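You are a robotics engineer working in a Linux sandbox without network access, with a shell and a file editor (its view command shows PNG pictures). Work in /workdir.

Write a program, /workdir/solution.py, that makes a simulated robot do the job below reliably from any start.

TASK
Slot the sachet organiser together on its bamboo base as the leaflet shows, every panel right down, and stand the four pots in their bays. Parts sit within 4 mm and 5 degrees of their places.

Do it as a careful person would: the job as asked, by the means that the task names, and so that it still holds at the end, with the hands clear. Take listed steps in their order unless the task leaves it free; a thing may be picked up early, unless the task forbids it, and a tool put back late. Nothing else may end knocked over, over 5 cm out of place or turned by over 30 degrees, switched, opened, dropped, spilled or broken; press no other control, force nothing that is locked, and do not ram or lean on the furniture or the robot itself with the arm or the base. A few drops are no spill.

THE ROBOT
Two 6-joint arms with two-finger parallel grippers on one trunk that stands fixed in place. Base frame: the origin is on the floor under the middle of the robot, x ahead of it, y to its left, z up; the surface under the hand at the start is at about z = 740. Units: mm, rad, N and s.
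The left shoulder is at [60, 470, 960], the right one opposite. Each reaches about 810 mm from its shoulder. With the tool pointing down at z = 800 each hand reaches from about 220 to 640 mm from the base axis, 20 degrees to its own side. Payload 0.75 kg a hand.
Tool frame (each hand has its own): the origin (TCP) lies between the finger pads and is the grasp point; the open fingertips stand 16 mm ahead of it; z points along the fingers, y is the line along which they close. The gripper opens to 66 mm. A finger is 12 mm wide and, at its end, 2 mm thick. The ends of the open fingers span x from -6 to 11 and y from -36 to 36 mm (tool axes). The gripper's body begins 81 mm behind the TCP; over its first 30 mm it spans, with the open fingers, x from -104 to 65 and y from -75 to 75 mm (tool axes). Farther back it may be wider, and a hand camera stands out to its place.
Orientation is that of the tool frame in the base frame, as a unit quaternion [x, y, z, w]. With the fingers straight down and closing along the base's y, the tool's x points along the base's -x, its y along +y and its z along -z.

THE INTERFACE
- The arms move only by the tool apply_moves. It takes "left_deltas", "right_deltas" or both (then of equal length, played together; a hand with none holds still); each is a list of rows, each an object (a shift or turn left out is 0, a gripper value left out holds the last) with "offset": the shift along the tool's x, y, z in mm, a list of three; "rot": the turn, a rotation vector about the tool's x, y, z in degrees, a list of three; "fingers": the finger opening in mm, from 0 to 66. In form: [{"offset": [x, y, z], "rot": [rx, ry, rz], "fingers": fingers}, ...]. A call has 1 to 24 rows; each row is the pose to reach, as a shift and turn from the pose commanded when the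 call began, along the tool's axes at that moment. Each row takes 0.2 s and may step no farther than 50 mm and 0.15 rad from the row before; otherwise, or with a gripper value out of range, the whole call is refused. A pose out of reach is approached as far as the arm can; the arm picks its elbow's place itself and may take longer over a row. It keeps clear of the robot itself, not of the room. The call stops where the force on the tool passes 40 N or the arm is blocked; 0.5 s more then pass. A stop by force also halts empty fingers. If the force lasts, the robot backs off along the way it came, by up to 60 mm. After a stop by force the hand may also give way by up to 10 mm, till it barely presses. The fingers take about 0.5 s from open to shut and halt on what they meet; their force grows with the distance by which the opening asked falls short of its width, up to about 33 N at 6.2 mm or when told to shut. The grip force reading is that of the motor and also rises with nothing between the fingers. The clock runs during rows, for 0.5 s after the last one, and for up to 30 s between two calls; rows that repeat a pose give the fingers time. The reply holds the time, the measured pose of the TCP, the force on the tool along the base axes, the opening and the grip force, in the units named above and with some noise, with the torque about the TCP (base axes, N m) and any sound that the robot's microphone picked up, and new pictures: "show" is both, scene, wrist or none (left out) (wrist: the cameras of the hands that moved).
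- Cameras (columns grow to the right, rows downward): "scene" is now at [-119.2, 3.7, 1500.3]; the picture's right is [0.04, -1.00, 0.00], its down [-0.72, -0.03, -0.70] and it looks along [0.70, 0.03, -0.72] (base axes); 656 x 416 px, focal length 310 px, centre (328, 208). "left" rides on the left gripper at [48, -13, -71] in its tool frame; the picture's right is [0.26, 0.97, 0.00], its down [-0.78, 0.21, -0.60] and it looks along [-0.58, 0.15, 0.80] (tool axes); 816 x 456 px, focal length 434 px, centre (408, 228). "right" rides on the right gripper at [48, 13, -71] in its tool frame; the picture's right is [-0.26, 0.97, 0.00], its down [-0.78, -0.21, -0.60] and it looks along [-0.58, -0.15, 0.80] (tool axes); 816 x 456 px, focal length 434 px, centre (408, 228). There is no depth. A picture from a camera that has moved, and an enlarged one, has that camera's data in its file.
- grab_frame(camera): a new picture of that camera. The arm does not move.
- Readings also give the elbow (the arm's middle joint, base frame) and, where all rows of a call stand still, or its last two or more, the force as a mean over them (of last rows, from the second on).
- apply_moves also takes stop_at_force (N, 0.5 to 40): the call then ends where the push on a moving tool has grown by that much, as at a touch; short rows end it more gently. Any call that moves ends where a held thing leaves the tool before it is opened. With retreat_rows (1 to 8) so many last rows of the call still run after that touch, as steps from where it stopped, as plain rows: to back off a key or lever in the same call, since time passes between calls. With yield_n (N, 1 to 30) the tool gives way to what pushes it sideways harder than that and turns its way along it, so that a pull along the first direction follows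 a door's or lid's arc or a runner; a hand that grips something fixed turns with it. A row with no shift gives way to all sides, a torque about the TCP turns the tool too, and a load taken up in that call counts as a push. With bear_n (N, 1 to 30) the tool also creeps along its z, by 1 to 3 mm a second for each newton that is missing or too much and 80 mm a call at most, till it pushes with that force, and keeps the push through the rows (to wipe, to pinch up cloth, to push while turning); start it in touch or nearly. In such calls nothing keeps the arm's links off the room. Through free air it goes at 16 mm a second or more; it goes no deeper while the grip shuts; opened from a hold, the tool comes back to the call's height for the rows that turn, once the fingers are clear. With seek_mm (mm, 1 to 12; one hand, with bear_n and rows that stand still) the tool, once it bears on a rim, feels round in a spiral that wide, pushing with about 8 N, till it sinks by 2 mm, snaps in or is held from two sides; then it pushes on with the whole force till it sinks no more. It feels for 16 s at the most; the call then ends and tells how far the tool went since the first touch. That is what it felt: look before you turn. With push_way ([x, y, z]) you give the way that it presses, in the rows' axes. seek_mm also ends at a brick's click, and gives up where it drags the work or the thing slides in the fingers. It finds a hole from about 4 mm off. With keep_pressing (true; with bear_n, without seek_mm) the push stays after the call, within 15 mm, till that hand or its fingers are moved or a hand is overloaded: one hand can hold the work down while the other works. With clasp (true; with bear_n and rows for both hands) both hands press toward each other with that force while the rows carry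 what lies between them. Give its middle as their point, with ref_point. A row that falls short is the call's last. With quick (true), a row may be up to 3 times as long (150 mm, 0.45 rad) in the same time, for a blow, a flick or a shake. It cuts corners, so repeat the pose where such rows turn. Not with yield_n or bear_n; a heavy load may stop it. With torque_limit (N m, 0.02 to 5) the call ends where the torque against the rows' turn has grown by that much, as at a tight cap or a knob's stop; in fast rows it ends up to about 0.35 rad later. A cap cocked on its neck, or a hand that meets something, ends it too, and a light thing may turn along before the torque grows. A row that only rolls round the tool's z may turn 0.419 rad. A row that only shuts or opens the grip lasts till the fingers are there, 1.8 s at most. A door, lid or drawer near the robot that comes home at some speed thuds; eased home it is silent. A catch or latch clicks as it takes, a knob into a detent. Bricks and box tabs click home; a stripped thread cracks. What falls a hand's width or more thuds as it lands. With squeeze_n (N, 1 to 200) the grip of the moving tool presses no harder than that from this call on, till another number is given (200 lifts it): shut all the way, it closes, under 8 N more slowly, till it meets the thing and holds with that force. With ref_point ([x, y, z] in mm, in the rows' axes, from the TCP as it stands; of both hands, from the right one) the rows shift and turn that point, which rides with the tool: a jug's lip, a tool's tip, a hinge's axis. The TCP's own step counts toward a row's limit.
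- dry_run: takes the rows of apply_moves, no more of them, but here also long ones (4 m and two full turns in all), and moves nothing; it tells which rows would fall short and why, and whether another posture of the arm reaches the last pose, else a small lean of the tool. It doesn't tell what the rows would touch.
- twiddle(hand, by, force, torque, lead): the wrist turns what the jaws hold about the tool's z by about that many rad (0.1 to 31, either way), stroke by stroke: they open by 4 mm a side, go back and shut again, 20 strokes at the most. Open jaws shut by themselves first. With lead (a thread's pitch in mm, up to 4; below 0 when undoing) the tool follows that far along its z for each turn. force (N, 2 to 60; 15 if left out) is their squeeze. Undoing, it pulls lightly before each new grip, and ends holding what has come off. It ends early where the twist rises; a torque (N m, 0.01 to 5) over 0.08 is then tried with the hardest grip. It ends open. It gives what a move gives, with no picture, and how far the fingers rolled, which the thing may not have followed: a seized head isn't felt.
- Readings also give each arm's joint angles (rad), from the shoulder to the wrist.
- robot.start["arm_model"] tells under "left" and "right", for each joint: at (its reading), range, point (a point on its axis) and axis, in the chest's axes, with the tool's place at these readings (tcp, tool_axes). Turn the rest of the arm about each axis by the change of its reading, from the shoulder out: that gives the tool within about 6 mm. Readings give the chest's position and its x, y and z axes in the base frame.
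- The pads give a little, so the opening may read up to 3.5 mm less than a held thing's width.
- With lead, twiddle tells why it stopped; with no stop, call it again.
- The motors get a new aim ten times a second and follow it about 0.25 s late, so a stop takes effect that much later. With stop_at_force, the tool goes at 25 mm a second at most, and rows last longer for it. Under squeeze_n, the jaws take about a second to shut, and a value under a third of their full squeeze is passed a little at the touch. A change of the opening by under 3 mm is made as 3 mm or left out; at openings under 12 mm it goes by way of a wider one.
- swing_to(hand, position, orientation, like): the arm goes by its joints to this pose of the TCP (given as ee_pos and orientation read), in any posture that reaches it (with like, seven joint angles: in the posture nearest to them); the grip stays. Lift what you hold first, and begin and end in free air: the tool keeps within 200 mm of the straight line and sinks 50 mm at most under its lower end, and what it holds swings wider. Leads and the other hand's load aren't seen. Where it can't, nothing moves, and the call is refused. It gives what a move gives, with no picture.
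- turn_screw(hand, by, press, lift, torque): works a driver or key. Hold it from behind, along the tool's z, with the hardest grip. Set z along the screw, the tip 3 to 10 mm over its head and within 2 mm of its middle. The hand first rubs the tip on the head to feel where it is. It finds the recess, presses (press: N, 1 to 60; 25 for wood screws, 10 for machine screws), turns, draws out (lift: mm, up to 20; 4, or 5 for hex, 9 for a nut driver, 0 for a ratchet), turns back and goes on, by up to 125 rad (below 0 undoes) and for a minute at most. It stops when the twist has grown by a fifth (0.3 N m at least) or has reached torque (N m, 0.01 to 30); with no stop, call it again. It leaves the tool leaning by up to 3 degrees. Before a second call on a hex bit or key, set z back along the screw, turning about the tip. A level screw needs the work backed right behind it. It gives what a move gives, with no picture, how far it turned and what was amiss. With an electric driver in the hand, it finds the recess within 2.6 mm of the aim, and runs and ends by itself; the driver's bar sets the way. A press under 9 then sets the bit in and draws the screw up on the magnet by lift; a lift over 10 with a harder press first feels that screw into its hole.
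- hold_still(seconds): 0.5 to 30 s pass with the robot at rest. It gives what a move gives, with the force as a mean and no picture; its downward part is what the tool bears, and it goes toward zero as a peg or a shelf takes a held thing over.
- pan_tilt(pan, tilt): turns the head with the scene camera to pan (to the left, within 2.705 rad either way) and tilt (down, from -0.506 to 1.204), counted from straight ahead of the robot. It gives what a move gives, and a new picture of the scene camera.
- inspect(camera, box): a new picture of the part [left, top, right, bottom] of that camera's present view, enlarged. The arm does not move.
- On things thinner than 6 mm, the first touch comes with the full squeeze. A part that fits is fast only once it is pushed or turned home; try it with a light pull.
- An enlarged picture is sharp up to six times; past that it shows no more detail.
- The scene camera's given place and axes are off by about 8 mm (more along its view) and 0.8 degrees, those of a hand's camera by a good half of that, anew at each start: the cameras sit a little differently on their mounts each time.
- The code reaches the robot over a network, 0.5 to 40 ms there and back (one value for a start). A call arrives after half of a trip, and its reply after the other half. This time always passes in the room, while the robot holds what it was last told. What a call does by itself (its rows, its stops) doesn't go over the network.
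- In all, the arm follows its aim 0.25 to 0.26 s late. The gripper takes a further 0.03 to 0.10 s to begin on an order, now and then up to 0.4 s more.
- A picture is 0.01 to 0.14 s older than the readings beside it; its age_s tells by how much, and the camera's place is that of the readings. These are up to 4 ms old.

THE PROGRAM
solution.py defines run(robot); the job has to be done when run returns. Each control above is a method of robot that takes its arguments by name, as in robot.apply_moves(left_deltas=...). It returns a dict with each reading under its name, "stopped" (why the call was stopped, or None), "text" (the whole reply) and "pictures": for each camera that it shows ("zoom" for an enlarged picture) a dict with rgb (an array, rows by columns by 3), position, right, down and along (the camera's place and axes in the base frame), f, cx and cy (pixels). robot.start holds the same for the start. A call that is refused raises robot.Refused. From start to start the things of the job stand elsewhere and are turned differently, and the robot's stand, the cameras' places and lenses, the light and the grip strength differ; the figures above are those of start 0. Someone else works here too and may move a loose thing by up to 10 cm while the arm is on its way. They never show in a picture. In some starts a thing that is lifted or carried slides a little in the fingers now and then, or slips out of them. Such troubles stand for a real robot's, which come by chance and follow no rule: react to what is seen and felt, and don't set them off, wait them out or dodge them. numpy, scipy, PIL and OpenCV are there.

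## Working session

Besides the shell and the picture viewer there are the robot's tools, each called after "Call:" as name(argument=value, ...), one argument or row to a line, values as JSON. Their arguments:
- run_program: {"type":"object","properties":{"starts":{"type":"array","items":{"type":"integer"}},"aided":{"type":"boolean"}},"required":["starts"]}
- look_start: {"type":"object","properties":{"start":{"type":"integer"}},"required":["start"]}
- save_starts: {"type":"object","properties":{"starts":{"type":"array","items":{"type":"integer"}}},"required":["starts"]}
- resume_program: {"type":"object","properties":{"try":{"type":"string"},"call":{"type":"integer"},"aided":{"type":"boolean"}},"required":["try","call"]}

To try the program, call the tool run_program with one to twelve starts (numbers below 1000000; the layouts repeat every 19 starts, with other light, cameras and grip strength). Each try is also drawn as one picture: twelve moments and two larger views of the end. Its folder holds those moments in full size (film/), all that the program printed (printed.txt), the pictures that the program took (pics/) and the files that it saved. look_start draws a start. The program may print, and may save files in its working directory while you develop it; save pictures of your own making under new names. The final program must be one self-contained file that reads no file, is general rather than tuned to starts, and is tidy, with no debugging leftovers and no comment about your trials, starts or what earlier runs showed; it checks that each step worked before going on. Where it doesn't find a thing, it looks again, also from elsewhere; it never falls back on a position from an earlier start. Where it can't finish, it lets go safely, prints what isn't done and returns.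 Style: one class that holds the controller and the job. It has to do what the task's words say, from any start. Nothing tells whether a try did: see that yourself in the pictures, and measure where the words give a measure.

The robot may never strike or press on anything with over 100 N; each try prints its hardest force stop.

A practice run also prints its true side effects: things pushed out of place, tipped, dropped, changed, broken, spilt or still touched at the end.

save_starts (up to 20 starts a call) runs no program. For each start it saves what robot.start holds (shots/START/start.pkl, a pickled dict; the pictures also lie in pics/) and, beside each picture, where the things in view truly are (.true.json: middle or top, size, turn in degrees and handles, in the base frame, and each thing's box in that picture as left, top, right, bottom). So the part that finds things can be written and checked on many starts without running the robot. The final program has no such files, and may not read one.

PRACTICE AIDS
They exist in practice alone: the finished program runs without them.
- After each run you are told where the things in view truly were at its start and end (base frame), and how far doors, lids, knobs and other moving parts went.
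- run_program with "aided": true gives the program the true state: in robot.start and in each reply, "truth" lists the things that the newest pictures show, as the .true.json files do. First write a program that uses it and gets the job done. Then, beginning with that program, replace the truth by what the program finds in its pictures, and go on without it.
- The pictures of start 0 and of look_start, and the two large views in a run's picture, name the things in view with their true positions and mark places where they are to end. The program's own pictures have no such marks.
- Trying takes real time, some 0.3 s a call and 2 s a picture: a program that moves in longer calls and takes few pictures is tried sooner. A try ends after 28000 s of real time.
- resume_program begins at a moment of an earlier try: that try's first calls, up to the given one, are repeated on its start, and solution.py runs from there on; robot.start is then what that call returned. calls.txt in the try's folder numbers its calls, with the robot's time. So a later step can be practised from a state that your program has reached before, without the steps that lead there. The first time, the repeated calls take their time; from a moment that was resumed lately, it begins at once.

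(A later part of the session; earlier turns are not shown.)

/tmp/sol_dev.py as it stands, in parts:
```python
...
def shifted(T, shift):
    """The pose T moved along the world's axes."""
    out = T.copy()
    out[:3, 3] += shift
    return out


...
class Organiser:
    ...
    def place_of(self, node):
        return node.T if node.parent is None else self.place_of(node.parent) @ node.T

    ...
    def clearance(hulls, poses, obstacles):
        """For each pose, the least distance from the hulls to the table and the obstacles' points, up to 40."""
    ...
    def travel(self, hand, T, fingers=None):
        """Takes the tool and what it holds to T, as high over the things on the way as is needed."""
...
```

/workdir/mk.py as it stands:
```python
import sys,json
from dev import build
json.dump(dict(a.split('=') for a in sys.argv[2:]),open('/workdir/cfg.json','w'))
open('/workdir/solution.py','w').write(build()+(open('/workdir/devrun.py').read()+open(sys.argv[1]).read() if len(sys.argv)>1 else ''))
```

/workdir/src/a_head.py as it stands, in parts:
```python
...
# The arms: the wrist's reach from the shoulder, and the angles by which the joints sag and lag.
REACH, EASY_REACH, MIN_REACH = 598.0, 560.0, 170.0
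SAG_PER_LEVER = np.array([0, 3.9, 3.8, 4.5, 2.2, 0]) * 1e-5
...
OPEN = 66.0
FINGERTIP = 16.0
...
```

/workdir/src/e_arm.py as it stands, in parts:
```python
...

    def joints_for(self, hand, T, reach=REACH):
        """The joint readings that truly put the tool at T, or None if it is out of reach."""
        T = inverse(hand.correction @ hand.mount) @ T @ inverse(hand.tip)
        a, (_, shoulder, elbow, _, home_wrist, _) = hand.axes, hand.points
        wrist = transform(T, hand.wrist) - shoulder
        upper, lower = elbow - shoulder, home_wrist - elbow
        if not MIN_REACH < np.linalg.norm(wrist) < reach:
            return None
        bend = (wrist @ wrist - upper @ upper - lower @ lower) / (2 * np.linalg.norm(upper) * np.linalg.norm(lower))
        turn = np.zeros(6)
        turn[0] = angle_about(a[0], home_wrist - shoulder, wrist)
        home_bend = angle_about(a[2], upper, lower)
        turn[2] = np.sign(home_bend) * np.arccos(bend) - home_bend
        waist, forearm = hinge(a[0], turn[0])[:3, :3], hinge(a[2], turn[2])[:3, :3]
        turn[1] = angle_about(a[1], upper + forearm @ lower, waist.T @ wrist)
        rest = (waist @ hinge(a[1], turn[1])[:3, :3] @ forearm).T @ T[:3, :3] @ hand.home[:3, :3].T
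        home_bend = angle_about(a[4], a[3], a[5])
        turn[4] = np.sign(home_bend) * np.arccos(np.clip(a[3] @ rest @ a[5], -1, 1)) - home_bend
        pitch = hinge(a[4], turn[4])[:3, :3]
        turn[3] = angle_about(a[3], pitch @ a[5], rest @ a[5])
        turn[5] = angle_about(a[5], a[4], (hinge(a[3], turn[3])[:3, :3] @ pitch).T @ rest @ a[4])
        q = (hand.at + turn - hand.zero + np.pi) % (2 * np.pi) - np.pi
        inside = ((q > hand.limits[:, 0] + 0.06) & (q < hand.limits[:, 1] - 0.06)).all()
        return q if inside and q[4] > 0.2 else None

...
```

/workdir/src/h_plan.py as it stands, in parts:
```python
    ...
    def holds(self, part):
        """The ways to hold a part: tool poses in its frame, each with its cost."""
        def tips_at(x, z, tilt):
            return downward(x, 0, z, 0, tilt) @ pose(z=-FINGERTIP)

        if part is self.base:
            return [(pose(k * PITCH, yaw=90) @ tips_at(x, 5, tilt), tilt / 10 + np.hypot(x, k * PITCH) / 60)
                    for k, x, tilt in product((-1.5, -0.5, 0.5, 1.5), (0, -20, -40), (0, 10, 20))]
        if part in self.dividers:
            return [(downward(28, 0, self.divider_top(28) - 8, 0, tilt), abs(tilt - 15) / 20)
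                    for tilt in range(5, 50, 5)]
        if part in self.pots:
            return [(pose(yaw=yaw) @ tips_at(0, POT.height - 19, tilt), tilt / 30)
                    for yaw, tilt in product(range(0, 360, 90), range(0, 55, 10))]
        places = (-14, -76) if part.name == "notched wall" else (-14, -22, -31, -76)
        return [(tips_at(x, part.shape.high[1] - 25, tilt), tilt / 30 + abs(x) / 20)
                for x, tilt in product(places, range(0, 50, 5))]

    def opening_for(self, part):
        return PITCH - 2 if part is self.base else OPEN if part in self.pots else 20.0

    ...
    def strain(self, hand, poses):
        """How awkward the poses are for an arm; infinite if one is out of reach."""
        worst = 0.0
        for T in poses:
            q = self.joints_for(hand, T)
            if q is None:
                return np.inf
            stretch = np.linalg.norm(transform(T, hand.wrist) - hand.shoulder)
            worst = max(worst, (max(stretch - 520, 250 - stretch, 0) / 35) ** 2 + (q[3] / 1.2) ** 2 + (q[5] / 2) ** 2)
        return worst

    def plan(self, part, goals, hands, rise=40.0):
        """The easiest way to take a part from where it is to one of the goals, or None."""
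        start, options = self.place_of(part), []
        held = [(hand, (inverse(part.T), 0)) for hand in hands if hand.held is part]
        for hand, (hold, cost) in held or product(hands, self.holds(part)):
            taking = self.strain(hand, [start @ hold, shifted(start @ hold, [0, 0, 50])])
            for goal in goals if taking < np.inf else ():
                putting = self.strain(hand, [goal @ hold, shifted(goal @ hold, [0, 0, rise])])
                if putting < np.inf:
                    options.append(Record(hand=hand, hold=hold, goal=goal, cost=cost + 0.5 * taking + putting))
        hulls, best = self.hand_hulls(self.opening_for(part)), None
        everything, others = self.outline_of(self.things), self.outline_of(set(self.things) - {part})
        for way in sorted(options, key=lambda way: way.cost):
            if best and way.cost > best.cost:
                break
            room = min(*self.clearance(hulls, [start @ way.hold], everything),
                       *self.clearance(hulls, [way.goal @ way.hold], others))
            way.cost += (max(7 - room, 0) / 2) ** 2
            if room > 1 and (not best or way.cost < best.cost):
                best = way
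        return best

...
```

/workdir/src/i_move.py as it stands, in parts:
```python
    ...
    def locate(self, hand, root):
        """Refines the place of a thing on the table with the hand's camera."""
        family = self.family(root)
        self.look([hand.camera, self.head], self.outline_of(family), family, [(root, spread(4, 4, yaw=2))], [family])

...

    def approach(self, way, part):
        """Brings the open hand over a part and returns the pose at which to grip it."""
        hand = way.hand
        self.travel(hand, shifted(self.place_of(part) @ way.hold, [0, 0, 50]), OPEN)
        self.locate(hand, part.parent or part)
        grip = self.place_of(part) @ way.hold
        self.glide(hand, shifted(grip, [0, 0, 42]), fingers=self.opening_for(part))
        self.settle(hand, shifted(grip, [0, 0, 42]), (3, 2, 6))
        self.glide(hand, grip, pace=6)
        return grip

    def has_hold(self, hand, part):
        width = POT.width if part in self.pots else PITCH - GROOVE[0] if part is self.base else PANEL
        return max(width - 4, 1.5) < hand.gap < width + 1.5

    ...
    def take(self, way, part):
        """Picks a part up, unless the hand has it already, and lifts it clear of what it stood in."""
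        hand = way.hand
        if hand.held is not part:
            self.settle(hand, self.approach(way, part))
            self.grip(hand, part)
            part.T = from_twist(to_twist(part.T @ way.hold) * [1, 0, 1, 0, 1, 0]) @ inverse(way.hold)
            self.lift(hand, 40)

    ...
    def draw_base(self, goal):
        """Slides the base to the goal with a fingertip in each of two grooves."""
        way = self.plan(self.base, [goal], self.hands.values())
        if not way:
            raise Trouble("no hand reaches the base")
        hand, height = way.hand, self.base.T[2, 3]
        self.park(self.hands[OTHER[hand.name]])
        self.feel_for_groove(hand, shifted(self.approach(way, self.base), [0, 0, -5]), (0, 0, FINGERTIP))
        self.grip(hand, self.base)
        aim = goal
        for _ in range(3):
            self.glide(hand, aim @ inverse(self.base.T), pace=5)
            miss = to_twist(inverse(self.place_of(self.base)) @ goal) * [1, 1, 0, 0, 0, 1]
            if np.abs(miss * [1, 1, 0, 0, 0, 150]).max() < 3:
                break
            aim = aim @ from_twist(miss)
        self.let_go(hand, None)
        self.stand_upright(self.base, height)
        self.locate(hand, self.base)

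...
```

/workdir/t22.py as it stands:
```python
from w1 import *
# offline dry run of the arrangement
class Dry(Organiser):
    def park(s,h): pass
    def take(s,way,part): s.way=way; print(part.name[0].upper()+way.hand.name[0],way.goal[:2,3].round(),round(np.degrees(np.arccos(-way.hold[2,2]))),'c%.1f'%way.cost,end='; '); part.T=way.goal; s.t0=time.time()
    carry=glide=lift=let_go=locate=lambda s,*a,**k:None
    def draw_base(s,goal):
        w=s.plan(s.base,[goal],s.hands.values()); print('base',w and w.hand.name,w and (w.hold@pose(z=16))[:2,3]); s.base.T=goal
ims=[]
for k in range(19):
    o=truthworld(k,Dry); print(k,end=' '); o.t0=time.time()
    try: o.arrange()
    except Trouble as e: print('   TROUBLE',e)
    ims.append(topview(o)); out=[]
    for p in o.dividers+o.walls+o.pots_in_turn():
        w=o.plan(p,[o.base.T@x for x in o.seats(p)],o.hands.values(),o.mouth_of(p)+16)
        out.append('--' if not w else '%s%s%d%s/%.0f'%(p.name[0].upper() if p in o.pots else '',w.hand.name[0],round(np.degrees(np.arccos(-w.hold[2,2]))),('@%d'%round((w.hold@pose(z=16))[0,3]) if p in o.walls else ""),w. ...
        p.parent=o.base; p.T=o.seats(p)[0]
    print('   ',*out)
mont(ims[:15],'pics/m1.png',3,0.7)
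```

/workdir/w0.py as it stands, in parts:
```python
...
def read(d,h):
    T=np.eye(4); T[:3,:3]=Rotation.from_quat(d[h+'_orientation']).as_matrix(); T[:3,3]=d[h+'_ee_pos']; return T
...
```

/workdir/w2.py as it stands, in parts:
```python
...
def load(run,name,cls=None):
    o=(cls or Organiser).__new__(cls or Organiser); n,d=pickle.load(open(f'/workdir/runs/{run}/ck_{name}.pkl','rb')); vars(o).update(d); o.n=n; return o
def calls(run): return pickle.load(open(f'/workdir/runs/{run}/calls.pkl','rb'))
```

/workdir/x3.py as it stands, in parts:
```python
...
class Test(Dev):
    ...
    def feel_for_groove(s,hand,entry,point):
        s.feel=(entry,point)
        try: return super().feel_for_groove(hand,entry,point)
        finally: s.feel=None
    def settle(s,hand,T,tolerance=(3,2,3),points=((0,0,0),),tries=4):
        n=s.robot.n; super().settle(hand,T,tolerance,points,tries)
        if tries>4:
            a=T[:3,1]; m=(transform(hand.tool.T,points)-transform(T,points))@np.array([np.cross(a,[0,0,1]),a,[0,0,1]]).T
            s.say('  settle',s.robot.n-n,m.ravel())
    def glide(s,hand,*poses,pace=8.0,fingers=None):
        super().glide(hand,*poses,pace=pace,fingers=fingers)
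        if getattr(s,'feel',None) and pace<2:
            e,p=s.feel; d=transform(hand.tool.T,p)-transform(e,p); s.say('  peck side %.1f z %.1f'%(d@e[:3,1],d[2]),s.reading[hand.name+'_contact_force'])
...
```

View /workdir/runs/016_start0/film.png

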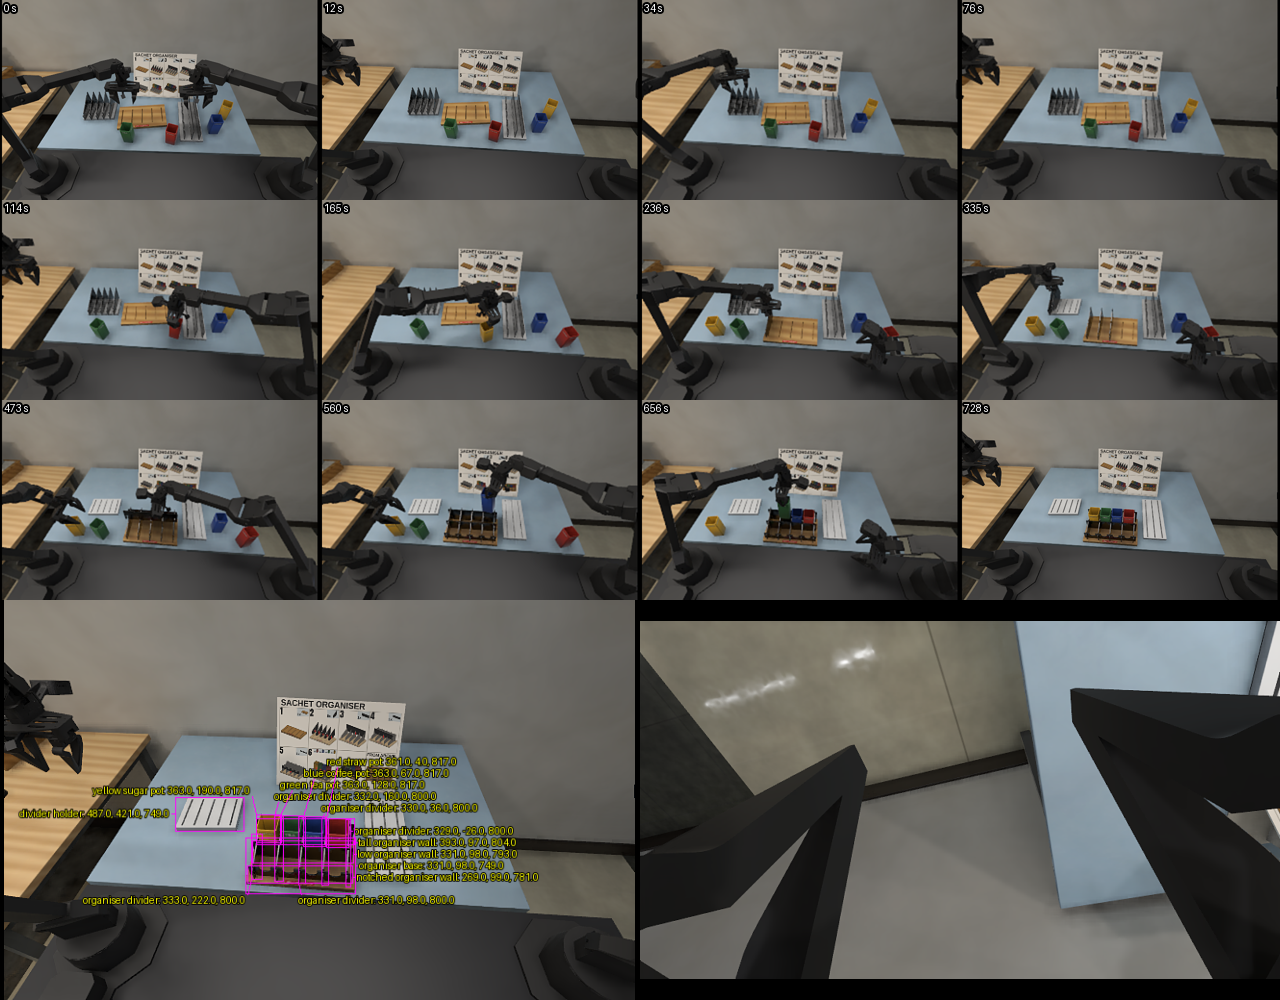

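```bash
cd /workdir; cp -r src /tmp/src_016
for s in 0 1 4 5 6 7; do echo == $s; grep -h 'WIDE\|TROUBLE' runs/016_start$s/log.txt | cut -c1-220; grep -c peck runs/016_start$s/log.txt; done; grep -A60 'checkpoint p4' runs/016_start7/log.txt | grep -v 'look \|checkp' | cut -c1-150
```

```text
== 0
6
== 1
7
== 4
[126 200s] TROUBLE Trouble('the left hand does not find the groove')
[131 211s] look-WIDE base [0. 0. 0. 0. 0. 0.] | 0.06/663 min 0.06
13
== 5
7
== 6
[253 383s] TROUBLE Trouble('the left hand cannot reach [520. 492. 829.]')
6
== 7
6
[265 414s] TAKE tall wall right tilt 35 x -76 cost 10.4
[271 422s] grip right tall wall 3.4 23.9
[277 434s]   sight tall wall 105.5 [ -0.5  -1.1 104.4  -1.5   4.3   2.5] [[-10.7, -12.7, -3.2]]
[278 436s]   settle 0 [-0.1 -0.9 -0.6 -0.1 -0.7 -0.5]
[282 438s]   sight tall wall 80.8 [-0.5 -1.6 80.7  0.6  0.3 -3.4] [[10.5, 11.8, -1.0]]
[283 442s]   settle 0 [-0.7 -0.3 -2.1 -0.7 -0.3 -0.8]
[287 444s]   sight tall wall 34.8 [-1.  -0.8 33.8 -2.4  4.3 -1.1] [[1.8, 1.2, 1.1]]
[291 448s]   sight tall wall -0.5 [ 0.1 -0.4 -0.7  2.2  0.7 -0.2] [[-4.8, -5.6, 6.3]]
[297 454s]   sight tall wall -0.1 [-0.2 -0.2 -0.4 -2.2  1.4 -0.3] []
[297 454s] TAKE low wall right tilt 20 x -76 cost 9.0
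[303 465s] grip right low wall 3.3 24.4
[309 475s]   sight low wall 82.9 [-3.1  0.1 82.   5.5  3.8 -2. ] [[-10.0, -13.1, -2.9]]
[313 482s]   settle 3 [ 0.   0.9 -1.2  0.   1.2 -0.2]
[317 485s]   sight low wall 58.9 [ 2.8 -0.5 58.  -3.1  3.4 -0.1] [[0.2, 0.6, 1.5]]
[318 488s]   settle 0 [-0.4  0.6 -1.4 -0.4 -0.5 -1.3]
[322 490s]   sight low wall 21.9 [-0.3 -0.3 21.6  0.8  1.4  1.5] [[0.6, 2.0, 2.5]]
[326 493s]   sight low wall -0.1 [ 0.1 -0.3 -0.3  0.5  0.8 -0.9] [[0.3, -1.4, 8.3]]
[332 499s]   sight low wall -0.4 [ 0.2 -0.7 -0.4 -3.7 -0.1  0.1] []
[332 499s] TAKE notched wall right tilt 25 x -14 cost 9.9
[340 512s] grip right notched wall 3.4 24.2
[346 523s]   sight notched wall 62.0 [ 1.2  2.1 61.6  1.1 -1.6  4.7] [[-6.6, -15.5, -1.2]]
[350 529s]   settle 3 [-0.2 -0.9 -0.6 -0.2  0.2 -0.7]
[354 532s]   sight notched wall 33.9 [-1.3  0.2 32.3  1.4  6.5 -1.2] [[-1.0, -2.9, 0.9]]
[357 536s]   settle 2 [-0.4 -0.   0.  -0.4  0.4  0.3]
[361 539s]   sight notched wall 12.6 [-0.5 -0.2 12.4 -0.6  1.  -1.9] [[1.3, 2.9, 2.0]]
[365 541s]   sight notched wall 0.4 [-0.6  0.4 -0.1  1.9  2.  -3.3] [[-6.1, -13.1, 8.2]]
[371 548s]   sight notched wall -0.0 [-0.3 -0.1 -0.3 -2.3  0.9 -2.4] []
[371 548s] TAKE blue pot right tilt 50 x 0 cost 9.1
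[377 558s] grip right blue pot 54.3 23.8
[382 566s]   sight blue pot 110.8 [ -0.9   1.1 110.3  -6.4  -4.3  -2.2] [[-9.8, -10.8, -2.0]]
[383 569s]   settle 0 [ 0.9  0.3 -1.9  0.8  0.3 -2. ]
[387 571s]   sight blue pot 81.4 [-0.5  0.8 81.3  1.4 -1.1 -0.6] [[1.4, 1.8, 2.0]]
[388 573s]   settle 0 [-0.1  0.4 -1.9 -0.1  0.4 -1.8]
[392 575s]   sight blue pot 59.6 [ 0.1  2.7 58.7 10.9  7.   4.7] [[1.8, 1.8, 2.1]]
```

```bash
cd /workdir; cat > ev.py <<'E'
# truth events: things that moved between pictures
import sys,pickle,numpy as np,re
for run in sys.argv[1:]:
    C=pickle.load(open(f'runs/{run}/calls.pkl','rb')); last={}; out=[]
    takes=[(int(m[1]),m[2]) for m in re.finditer(r'\[(\d+) \d+s\] (?:TAKE|grip \w+) (\w+)',open(f'runs/{run}/log.txt').read())]
    for n,k,kw,r in C:
        if r.get('stopped'): out.append('%d STOP %s'%(n,r['stopped'][:70]))
        if r.get('sound') or 'thud' in r.get('text',''): out.append('%d SOUND %s'%(n,r.get('sound')))
        for t in r.get('truth') or []:
            nm=t['name']
            if 'organiser divider' in nm: continue
            p=np.r_[t['centre'],t['yaw']]
            if nm in last:
                d=p-last[nm][1]; d[3]=(d[3]+180)%360-180
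                cur=[w for m,w in takes if last[nm][0]-25<=m<=n]+[w for m,w in takes if m<=n][-1:]
                held=any(w in nm for w in cur) or ('pot' in nm or 'wall' in nm and 'holder' not in nm) and 'base' in cur and False
                if (np.abs(d[:3]).max()>3.5 or abs(d[3])>2.5) and not held: out.append('%d-%d %s moved %s'%(last[nm][0],n,nm,d))
            last[nm]=(n,p)
    print(run,*out,sep='\n   ')
E
python3 ev.py 016_start{0,1,4,5,6,7}; sed -n 1,22p runs/016_start4/log.txt | cut -c1-160; grep -B8 -A6 TROUBLE runs/016_start6/log.txt | cut -c1-160
```

```text
016_start0
016_start1
016_start4
   92-93 organiser base moved [-73.  -2.   0.  -1.]
016_start5
016_start6
016_start7
[57 75s] checkpoint prepared
[57 75s] TAKE green pot left tilt 0 x 0 cost 0.1
[60 81s] look green  [ 0.1  0.   0.   0.   0.  -3.1] l 0.5/1.8 | 0.94/183 min 0.94
[63 86s] grip left green pot 54.0 33.2
[72 104s] look green  [-0.7  0.5  0.   0.   0.   1.4] l 0.8/1.9 | 1.00/218 min 1.00
[73 106s] TAKE red pot right tilt 0 x 0 cost 0.1
[76 111s] look red po [ 0.2  0.   0.   0.   0.  -1.2] r 0.3/2.4 | 1.00/192 min 1.00
[79 116s] grip right red pot 54.0 33.1
[87 132s] look red po [-0.7 -0.5  0.   0.   0.  -0.7] r 1.6/1.8 | 0.91/232 min 0.91
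[91 139s] look base [0.1 0.  0.  0.  0.  0.1] l 0.7/3.3 | 1.00/977 min 1.00
[97 149s]   settle 3 [-0.1  0.3  0.1]
[98 151s]   peck side -0.7 z 0.7 [-7.3, 8.4, 12.4]
[101 156s]   settle 2 [-0.1  0.2 -0.9]
[102 159s]   peck side -1.5 z 0.6 [-4.9, 4.3, 12.8]
[112 174s]   settle 9 [-0.6  0.1  0.3]
[113 177s]   peck side -1.0 z 0.6 [-3.5, 3.0, 14.4]
[115 181s]   settle 1 [-0.3  0.3 -1.2]
[116 183s]   peck side -1.3 z 0.9 [-8.6, 8.9, 11.4]
[120 189s]   settle 3 [ 0.2 -0.5 -0.3]
[121 192s]   peck side 0.1 z 0.7 [-5.8, 6.0, 12.0]
[125 197s]   settle 3 [ 0.9  0.1 -0.4]
[126 200s]   peck side -4.0 z 1.1 [-4.8, 5.8, 12.4]
[238 364s]   peck side 0.4 z -6.8 [1.4, -2.2, 2.4]
[242 369s] look base [ 0.1  0.1  0.   0.   0.  -0.6] divide [-0.4  0.7  0.6  6.8  5.2  1.4] l 1.2/1.3 r 0.2/0.5 | 0.90/976 0.81/222 min 0.72
[242 369s]   sight divider 0.5 [-0.   0.3  0.4  5.3  0.4  2.2] [[-3.3, 4.1, 9.5]]
[248 375s] look base [-0.1 -0.1  0.   0.   0.   0.5] divide [-0.1 -0.1  0.  -3.4 -0.4 -0.6] l 0.5/1.1 r 0.4/0.6 | 0.90/1008 0.83/338 min 0.83
[248 375s]   sight divider 0.5 [-0.1  0.2  0.5  1.8  0.   1.6] []
[248 375s] checkpoint p3
[248 375s] TAKE divider left tilt 30 x 36 cost 3.1
[251 380s] look divide [-0.  -0.2  0.   0.   0.   0.4] l 1.7/3.7 | 0.94/136 0.84/201 min 0.84
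[253 383s] TROUBLE Trouble('the left hand cannot reach [520. 492. 829.]')
[253 383s] checkpoint trouble1
[258 395s] look base [-0.2  0.   0.   0.   0.   0.5] | 0.84/495 0.92/92 min 0.69
[259 395s] look divide [-0.  -0.   0.   0.   0.  -0.3] | 0.91/136 0.93/133 min 0.91
[260 395s] look wall h [-0.2 -1.3  0.   0.   0.  -0.3] | 0.62/157 0.96/108 min 0.62
[261 395s] look yellow [-0.8  0.2  0.   0.   0.   1.6] | 0.85/143 min 0.85
[262 395s] look green  [-0.7 -0.3  0.   0.   0.  -2.4] | 0.76/145 min 0.76
```

```bash
cd /workdir; python3 - <<'E'
import pickle,re,numpy as np,glob
C=pickle.load(open('runs/016_start4/calls.pkl','rb'))
for n,k,kw,r in C:
    if 87<=n<=95: print(n,k,len(kw.get('left_deltas',[])),r.get('time_s'),r.get('left_ee_pos'),r.get('left_finger_gap'),[t['centre'] for t in r.get('truth',[]) if 'base' in t['name']])
print(C[92][3]['text'][:900])
for f in sorted(glob.glob('runs/01[56]*/log.txt')):
    out=[]
    for l in open(f):
        m=re.match(r'\[(\d+) \d+s\] look\S* base \[.*?\] (.{6}) \[(.*?)\]',l)
        if m:
            v=np.array(m[3].split(),float)
            if np.abs(v[:3]).max()>3 or np.abs(v[3:]).max()>16: out.append('%s %s %s'%(m[1],m[2],v))
    print(f,*out,sep='\n  ')
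E
```

```text
87 inspect 0 None None None [[492.0, 23.0, 749.0]]
88 apply_moves 0 134.6 [280.0, 565.3, 1124.2] 65.9 [[492.0, 23.0, 749.0]]
89 apply_moves 20 139.2 [429.2, 92.3, 828.3] 65.9 [[492.0, 23.0, 749.0]]
90 inspect 0 None None None [[492.0, 23.0, 749.0]]
91 inspect 0 None None None [[492.0, 23.0, 749.0]]
92 apply_moves 3 140.6 [429.6, 92.0, 820.4] 59.9 [[492.0, 23.0, 749.0]]
93 apply_moves 9 142.9 [428.5, 92.6, 777.0] 59.9 [[419.0, 21.0, 749.0]]
94 apply_moves 3 144.0 [429.0, 92.2, 776.7] 59.9 [[419.0, 21.0, 749.0]]
95 apply_moves 6 145.7 [429.9, 93.4, 776.9] 59.9 [[419.0, 21.0, 749.0]]
time_s: 142.9
left_ee_pos: [428.5, 92.6, 777.0]
left_orientation: [-0.277, 0.961, 0.0, -0.002]
left_contact_force: [-0.2, 0.3, 2.4]
left_ft_torque: [0.04, 0.07, 0.05]
left_finger_gap: 59.9
left_grasp_force: 0.0
left_joint angles: [0.796, 0.836, 0.0, 1.22, 0.003, 1.087, 1.354]
left_elbow: [243.9, 281.8, 1117.2]
right_ee_pos: [284.8, -556.2, 1120.7]
right_orientation: [-0.011, 1.0, -0.025, -0.001]
right_contact_force: [1.4, 0.4, -1.7]
right_ft_torque: [-0.08, -0.09, -0.04]
right_finger_gap: 65.9
right_grasp_force: 0.0
right_joint angles: [-0.326, -0.38, 0.0, 1.751, -0.049, 1.758, -0.356]
right_elbow: [6.9, -451.9, 1261.2]
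left joints allow a turn about the tool's z of: [4.363, -1.571]
chest position: [0.1, -0.1, 960.0]
chest axes: [[1.0, 0.0, 0.0], [0.0, 1.0, 0.0], [0.0, 0.0, 1.0]]
head pan, tilt: [0.082, 0.82]
runs/015_start0/log.txt
  249 divide [-0.2  1.9  0.5 18.9  3.7  2.9]
  389 notche [-1.6 -0.7 -0.1 -4.5 17.3  0.7]
runs/015_start1/log.txt
runs/015_start2/log.txt
  177 divide [-0.7  1.8  0.4 17.3  6.4  1.7]
runs/015_start3/log.txt
  215 divide [-1.   2.2  1.4 22.   7.7  0.1]
  233 divide [  5.5  -0.   -3.6   0.3 -49.9   0.9]
  243 divide [-0.7  1.8  0.8 17.2  6.   0.5]
runs/016_start0/log.txt
  507 yellow [ 0.9  4.8 -1.  25.5 -4.3 -1.2]
  513 yellow [  0.3  -3.2   1.2 -16.8  -1.7   2.3]
runs/016_start1/log.txt
  494 yellow [ 1.7  3.8 -1.  22.7 -6.5 11.3]
runs/016_start4/log.txt
  263 divide [-0.5  1.6  0.6 17.6  7.   4.5]
  269 divide [ -0.1   0.1   0.1 -17.3  -1.    0.7]
runs/016_start5/log.txt
  156 divide [-0.9  1.7  0.7 17.8  8.8  1.6]
  162 divide [  0.    0.3  -0.  -17.1  -0.1   0.8]
  232 divide [  2.5  -0.2  -0.8   0.7 -21.5   2.3]
  403 blue p [-5.9  0.8 -5.1  3.9 31.4 -1.3]
  409 blue p [ -0.5  -0.7  -1.1  -3.6 -18.5   0.8]
  487 green  [ 0.9 -0.  -5.7  0.1 -4.2  0.4]
runs/016_start6/log.txt
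  174 divide [  5.    0.1  -4.4   0.7 -44.    0.8]
  277 divide [  4.   -0.   -0.2   0.3 -36.8   0.9]
  396 notche [-0.9 -0.2 -1.9 -2.8 21.5 -0.1]
  432 blue p [  4.3  -0.5  -1.2  -2.8 -23.2  -3.6]
  551 yellow [ 1.8  4.2 -0.9 19.5 -7.1 11.5]
runs/016_start7/log.txt
  178 divide [-0.9  1.7  0.4 16.3 10.   2.5]
  184 divide [  0.    0.1   0.  -16.1  -0.6  -0. ]
  309 low wa [-4.2 -1.1  0.1  2.2  3.2 -6. ]
  317 low wa [ 4.1  0.4  1.  -4.8 -0.5  2.8]
```

```bash
cd /workdir; python3 - <<'E'
def sub(f,a,b,n=1):
    s=open(f).read(); assert s.count(a)>=1,(f,a); open(f,'w').write(s.replace(a,b) if n==0 else s.replace(a,b,n))
sub('src/a_head.py','REACH, EASY_REACH, MIN_REACH = 598.0, 560.0, 170.0','FULL_REACH, PLANNED_REACH, EASY_REACH, MIN_REACH = 603.0, 595.0, 560.0, 170.0')
sub('src/e_arm.py','reach=REACH','reach=FULL_REACH')
sub('src/h_plan.py','q = self.joints_for(hand, T)\n            if q is None:\n                return np.inf','q = self.joints_for(hand, T, PLANNED_REACH)\n            if q is None:\n                return np.inf')
f='src/i_move.py'
s=open(f).read(); a=s.index('    def approach('); b=s.index('    def has_hold')
s=s[:a]+'''    def approach(self, way, part, height):
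        """Brings the open hand to this height over its hold on a part, and looks where the part is."""
        hand = way.hand
        self.travel(hand, shifted(self.place_of(part) @ way.hold, [0, 0, 50]), OPEN)
        self.glide(hand, shifted(self.place_of(part) @ way.hold, [0, 0, height]), pace=6)
        self.locate(hand, part.parent or part)
        above = shifted(self.place_of(part) @ way.hold, [0, 0, height])
        self.glide(hand, above, fingers=self.opening_for(part))
        self.settle(hand, above, (3, 2, 6))
        return self.place_of(part) @ way.hold

'''+s[b:]
open(f,'w').write(s)
sub(f,'''            self.settle(hand, self.approach(way, part))
''','''            grip = self.approach(way, part, 30 if part in self.pots else 36)
            self.glide(hand, grip, pace=6)
            self.settle(hand, grip)
''')
sub(f,'''        self.feel_for_groove(hand, shifted(self.approach(way, self.base), [0, 0, -5]), (0, 0, FINGERTIP))
''','''        self.feel_for_groove(hand, self.approach(way, self.base, 9), (0, 0, FINGERTIP))
''')
sub('src/h_plan.py','tips_at(x, 5, tilt), tilt / 10','tips_at(x, 0, tilt), tilt / 10')
sub('src/h_plan.py','''            room = min(*self.clearance(hulls, [start @ way.hold], everything),
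                       *self.clearance(hulls, [way.goal @ way.hold], others))
''','''            hold = shifted(way.hold, [0, 0, 6 * (part is self.base)])
            room = min(*self.clearance(hulls, [start @ hold], everything),
                       *self.clearance(hulls, [way.goal @ hold], others))
''')
E
python3 - <<'E'
s=open('/workdir/src/h_plan.py').read()
s=s.replace('tips_at(x, 0, tilt), tilt / 10','tips_at(x, 5, tilt), tilt / 10').replace('''            hold = shifted(way.hold, [0, 0, 6 * (part is self.base)])
''','').replace('[start @ hold], everything','[start @ way.hold], everything').replace('[way.goal @ hold], others','[way.goal @ way.hold], others')
open('/workdir/src/h_plan.py','w').write(s)
s=open('/workdir/src/i_move.py').read()
s=s.replace("self.feel_for_groove(hand, self.approach(way, self.base, 9), (0, 0, FINGERTIP))","self.feel_for_groove(hand, shifted(self.approach(way, self.base, 4), [0, 0, -5]), (0, 0, FINGERTIP))")
open('/workdir/src/i_move.py','w').write(s)
E
python3 t22.py | grep -v '^[0-9]'; python3 mk.py x3.py
```

```text
Traceback (most recent call last):
  File "/workdir/t22.py", line 12, in <module>
    try: o.arrange()
         ~~~~~~~~~^^
  File "/tmp/sol_dev.py", line 1340, in arrange
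    self.shift_pot(pot, hand, hand, track)
    ~~~~~~~~~~~~~~^^^^^^^^^^^^^^^^^^^^^^^^
  File "/tmp/sol_dev.py", line 1213, in shift_pot
    self.travel(hand, shifted(way.goal, [0, 0, 30]) @ inverse(pot.T))
    ~~~~~~~~~~~^^^^^^^^^^^^^^^^^^^^^^^^^^^^^^^^^^^^^^^^^^^^^^^^^^^^^^
  File "/tmp/sol_dev.py", line 947, in travel
    start, goal = self.tool_at(hand, hand.aim), self.reachable(hand, T)
                                     ^^^^^^^^
AttributeError: 'Record' object has no attribute 'aim'
```

```bash
cd /workdir; python3 - <<'E'
f='src/i_move.py'
s=open(f).read(); a=s.index('    def approach('); b=s.index('    def has_hold')
s=s[:a]+'''    def approach(self, way, part, height):
        """Brings the open hand to this height over its hold on a part, and looks where the part is."""
        def over(rise):
            return shifted(self.place_of(part) @ way.hold, [0, 0, rise])

        self.travel(way.hand, over(50), self.opening_for(part))
        self.glide(way.hand, over(height), pace=6, fingers=self.opening_for(part))
        self.locate(way.hand, part.parent or part)
        self.settle(way.hand, over(height), (3, 2, 6))
        return over(0)

'''+s[b:]
open(f,'w').write(s)
E
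sed -i 's/carry=glide=/travel=glide=/' t22.py; python3 t22.py | grep -v '^[0-9]'; python3 mk.py x3.py
```

```text
    l15/0 l15/0 l15/0 l15/0 l25/2 r35@-14/5 r20@-14/3 r20@-14/4 Br30/5 Rl10/3 Gl0/0 Yl0/0
    l15/0 l15/0 l15/0 l20/1 l35/3 r35@-14/4 r20@-14/3 r20@-14/2 Br30/5 Rr10/2 Gl10/3 Yl0/1
    l15/0 l15/0 l15/0 l15/1 l25/4 r35@-14/6 r20@-14/4 r20@-14/2 Br40/6 Rr20/4 Gl0/0 Yl0/0
    l15/0 l15/0 l15/0 l15/0 l25/1 r35@-76/7 r20@-76/6 r20@-76/5 Br40/7 Rl20/3 Gl0/0 Yl0/0
    l15/0 l15/0 l15/0 l20/1 l25/3 r30@-14/3 r20@-14/2 r20@-14/2 Yr50/9 Br20/3 Gl10/2 Rr10/1
    l15/0 l15/0 l15/0 l15/0 l20/2 r35@-14/4 r20@-14/3 r20@-14/2 Br30/5 Rl20/3 Yl0/0 Gl0/0
    l15/0 l15/0 l15/0 l20/1 l30/3 r30@-76/7 r20@-76/5 r20@-76/5 Br40/6 Rr30/3 Gl0/1 Yl0/0
    l15/0 l15/0 l15/0 l15/0 l15/1 r40@-76/14 r20@-76/9 r25@-14/9 Br50/11 Rl10/2 Gl0/0 Yl0/0
    l20/1 l15/1 l15/1 l30/2 l40/6 r35@-76/9 r20@-76/6 r20@-76/5 Br50/7 Rr30/5 Gl20/2 Yl0/1
    l15/0 l15/0 l15/0 l20/1 l30/2 r35@-14/5 r20@-76/5 r20@-76/5 Br40/5 Rr20/4 Gl10/2 Yl0/1
    l15/0 l15/0 l15/0 l15/0 l30/2 r30@-14/3 r20@-14/2 r20@-14/2 Yr50/9 Br20/4 Rr10/2 Gl10/2
    l15/0 l15/0 l15/0 l25/3 l45/9 r25@-14/2 r10@-22/2 r20@-14/2 Yr40/7 Gl10/2 Br20/2 Rr0/0
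    l15/0 l15/0 l15/0 l25/1 l35/3 r35@-14/5 r20@-14/4 r20@-76/5 Br40/5 Rr20/3 Gl20/3 Yl0/1
    l15/0 l15/0 l15/0 l15/0 l20/1 r35@-76/8 r20@-76/6 r20@-76/5 Br40/8 Rl20/3 Gl0/0 Yl0/0
    l15/0 l15/0 l15/0 l15/0 l15/1 r35@-14/5 r20@-14/4 r20@-76/5 Br40/5 Rl10/1 Gl0/0 Yl0/0
    l15/0 l15/0 l20/1 l35/2 l40/6 r35@-76/7 r20@-76/5 r20@-14/2 Br40/6 Rr30/4 Gl20/3 Yl10/2
    l15/0 l15/0 l15/0 l15/0 l15/1 r35@-14/4 r20@-14/3 r20@-14/2 Br30/5 Rl10/2 Yl0/0 Gl0/0
    l15/0 l15/0 l15/0 l15/1 l30/3 r30@-76/7 r20@-76/5 r20@-14/4 Br40/6 Rr30/3 Gl0/1 Yl0/0
    l15/0 l15/0 l15/0 l15/0 l25/3 r35@-14/4 r20@-14/3 r20@-14/2 Br30/5 Rr10/2 Gl0/0 Yl0/0
```

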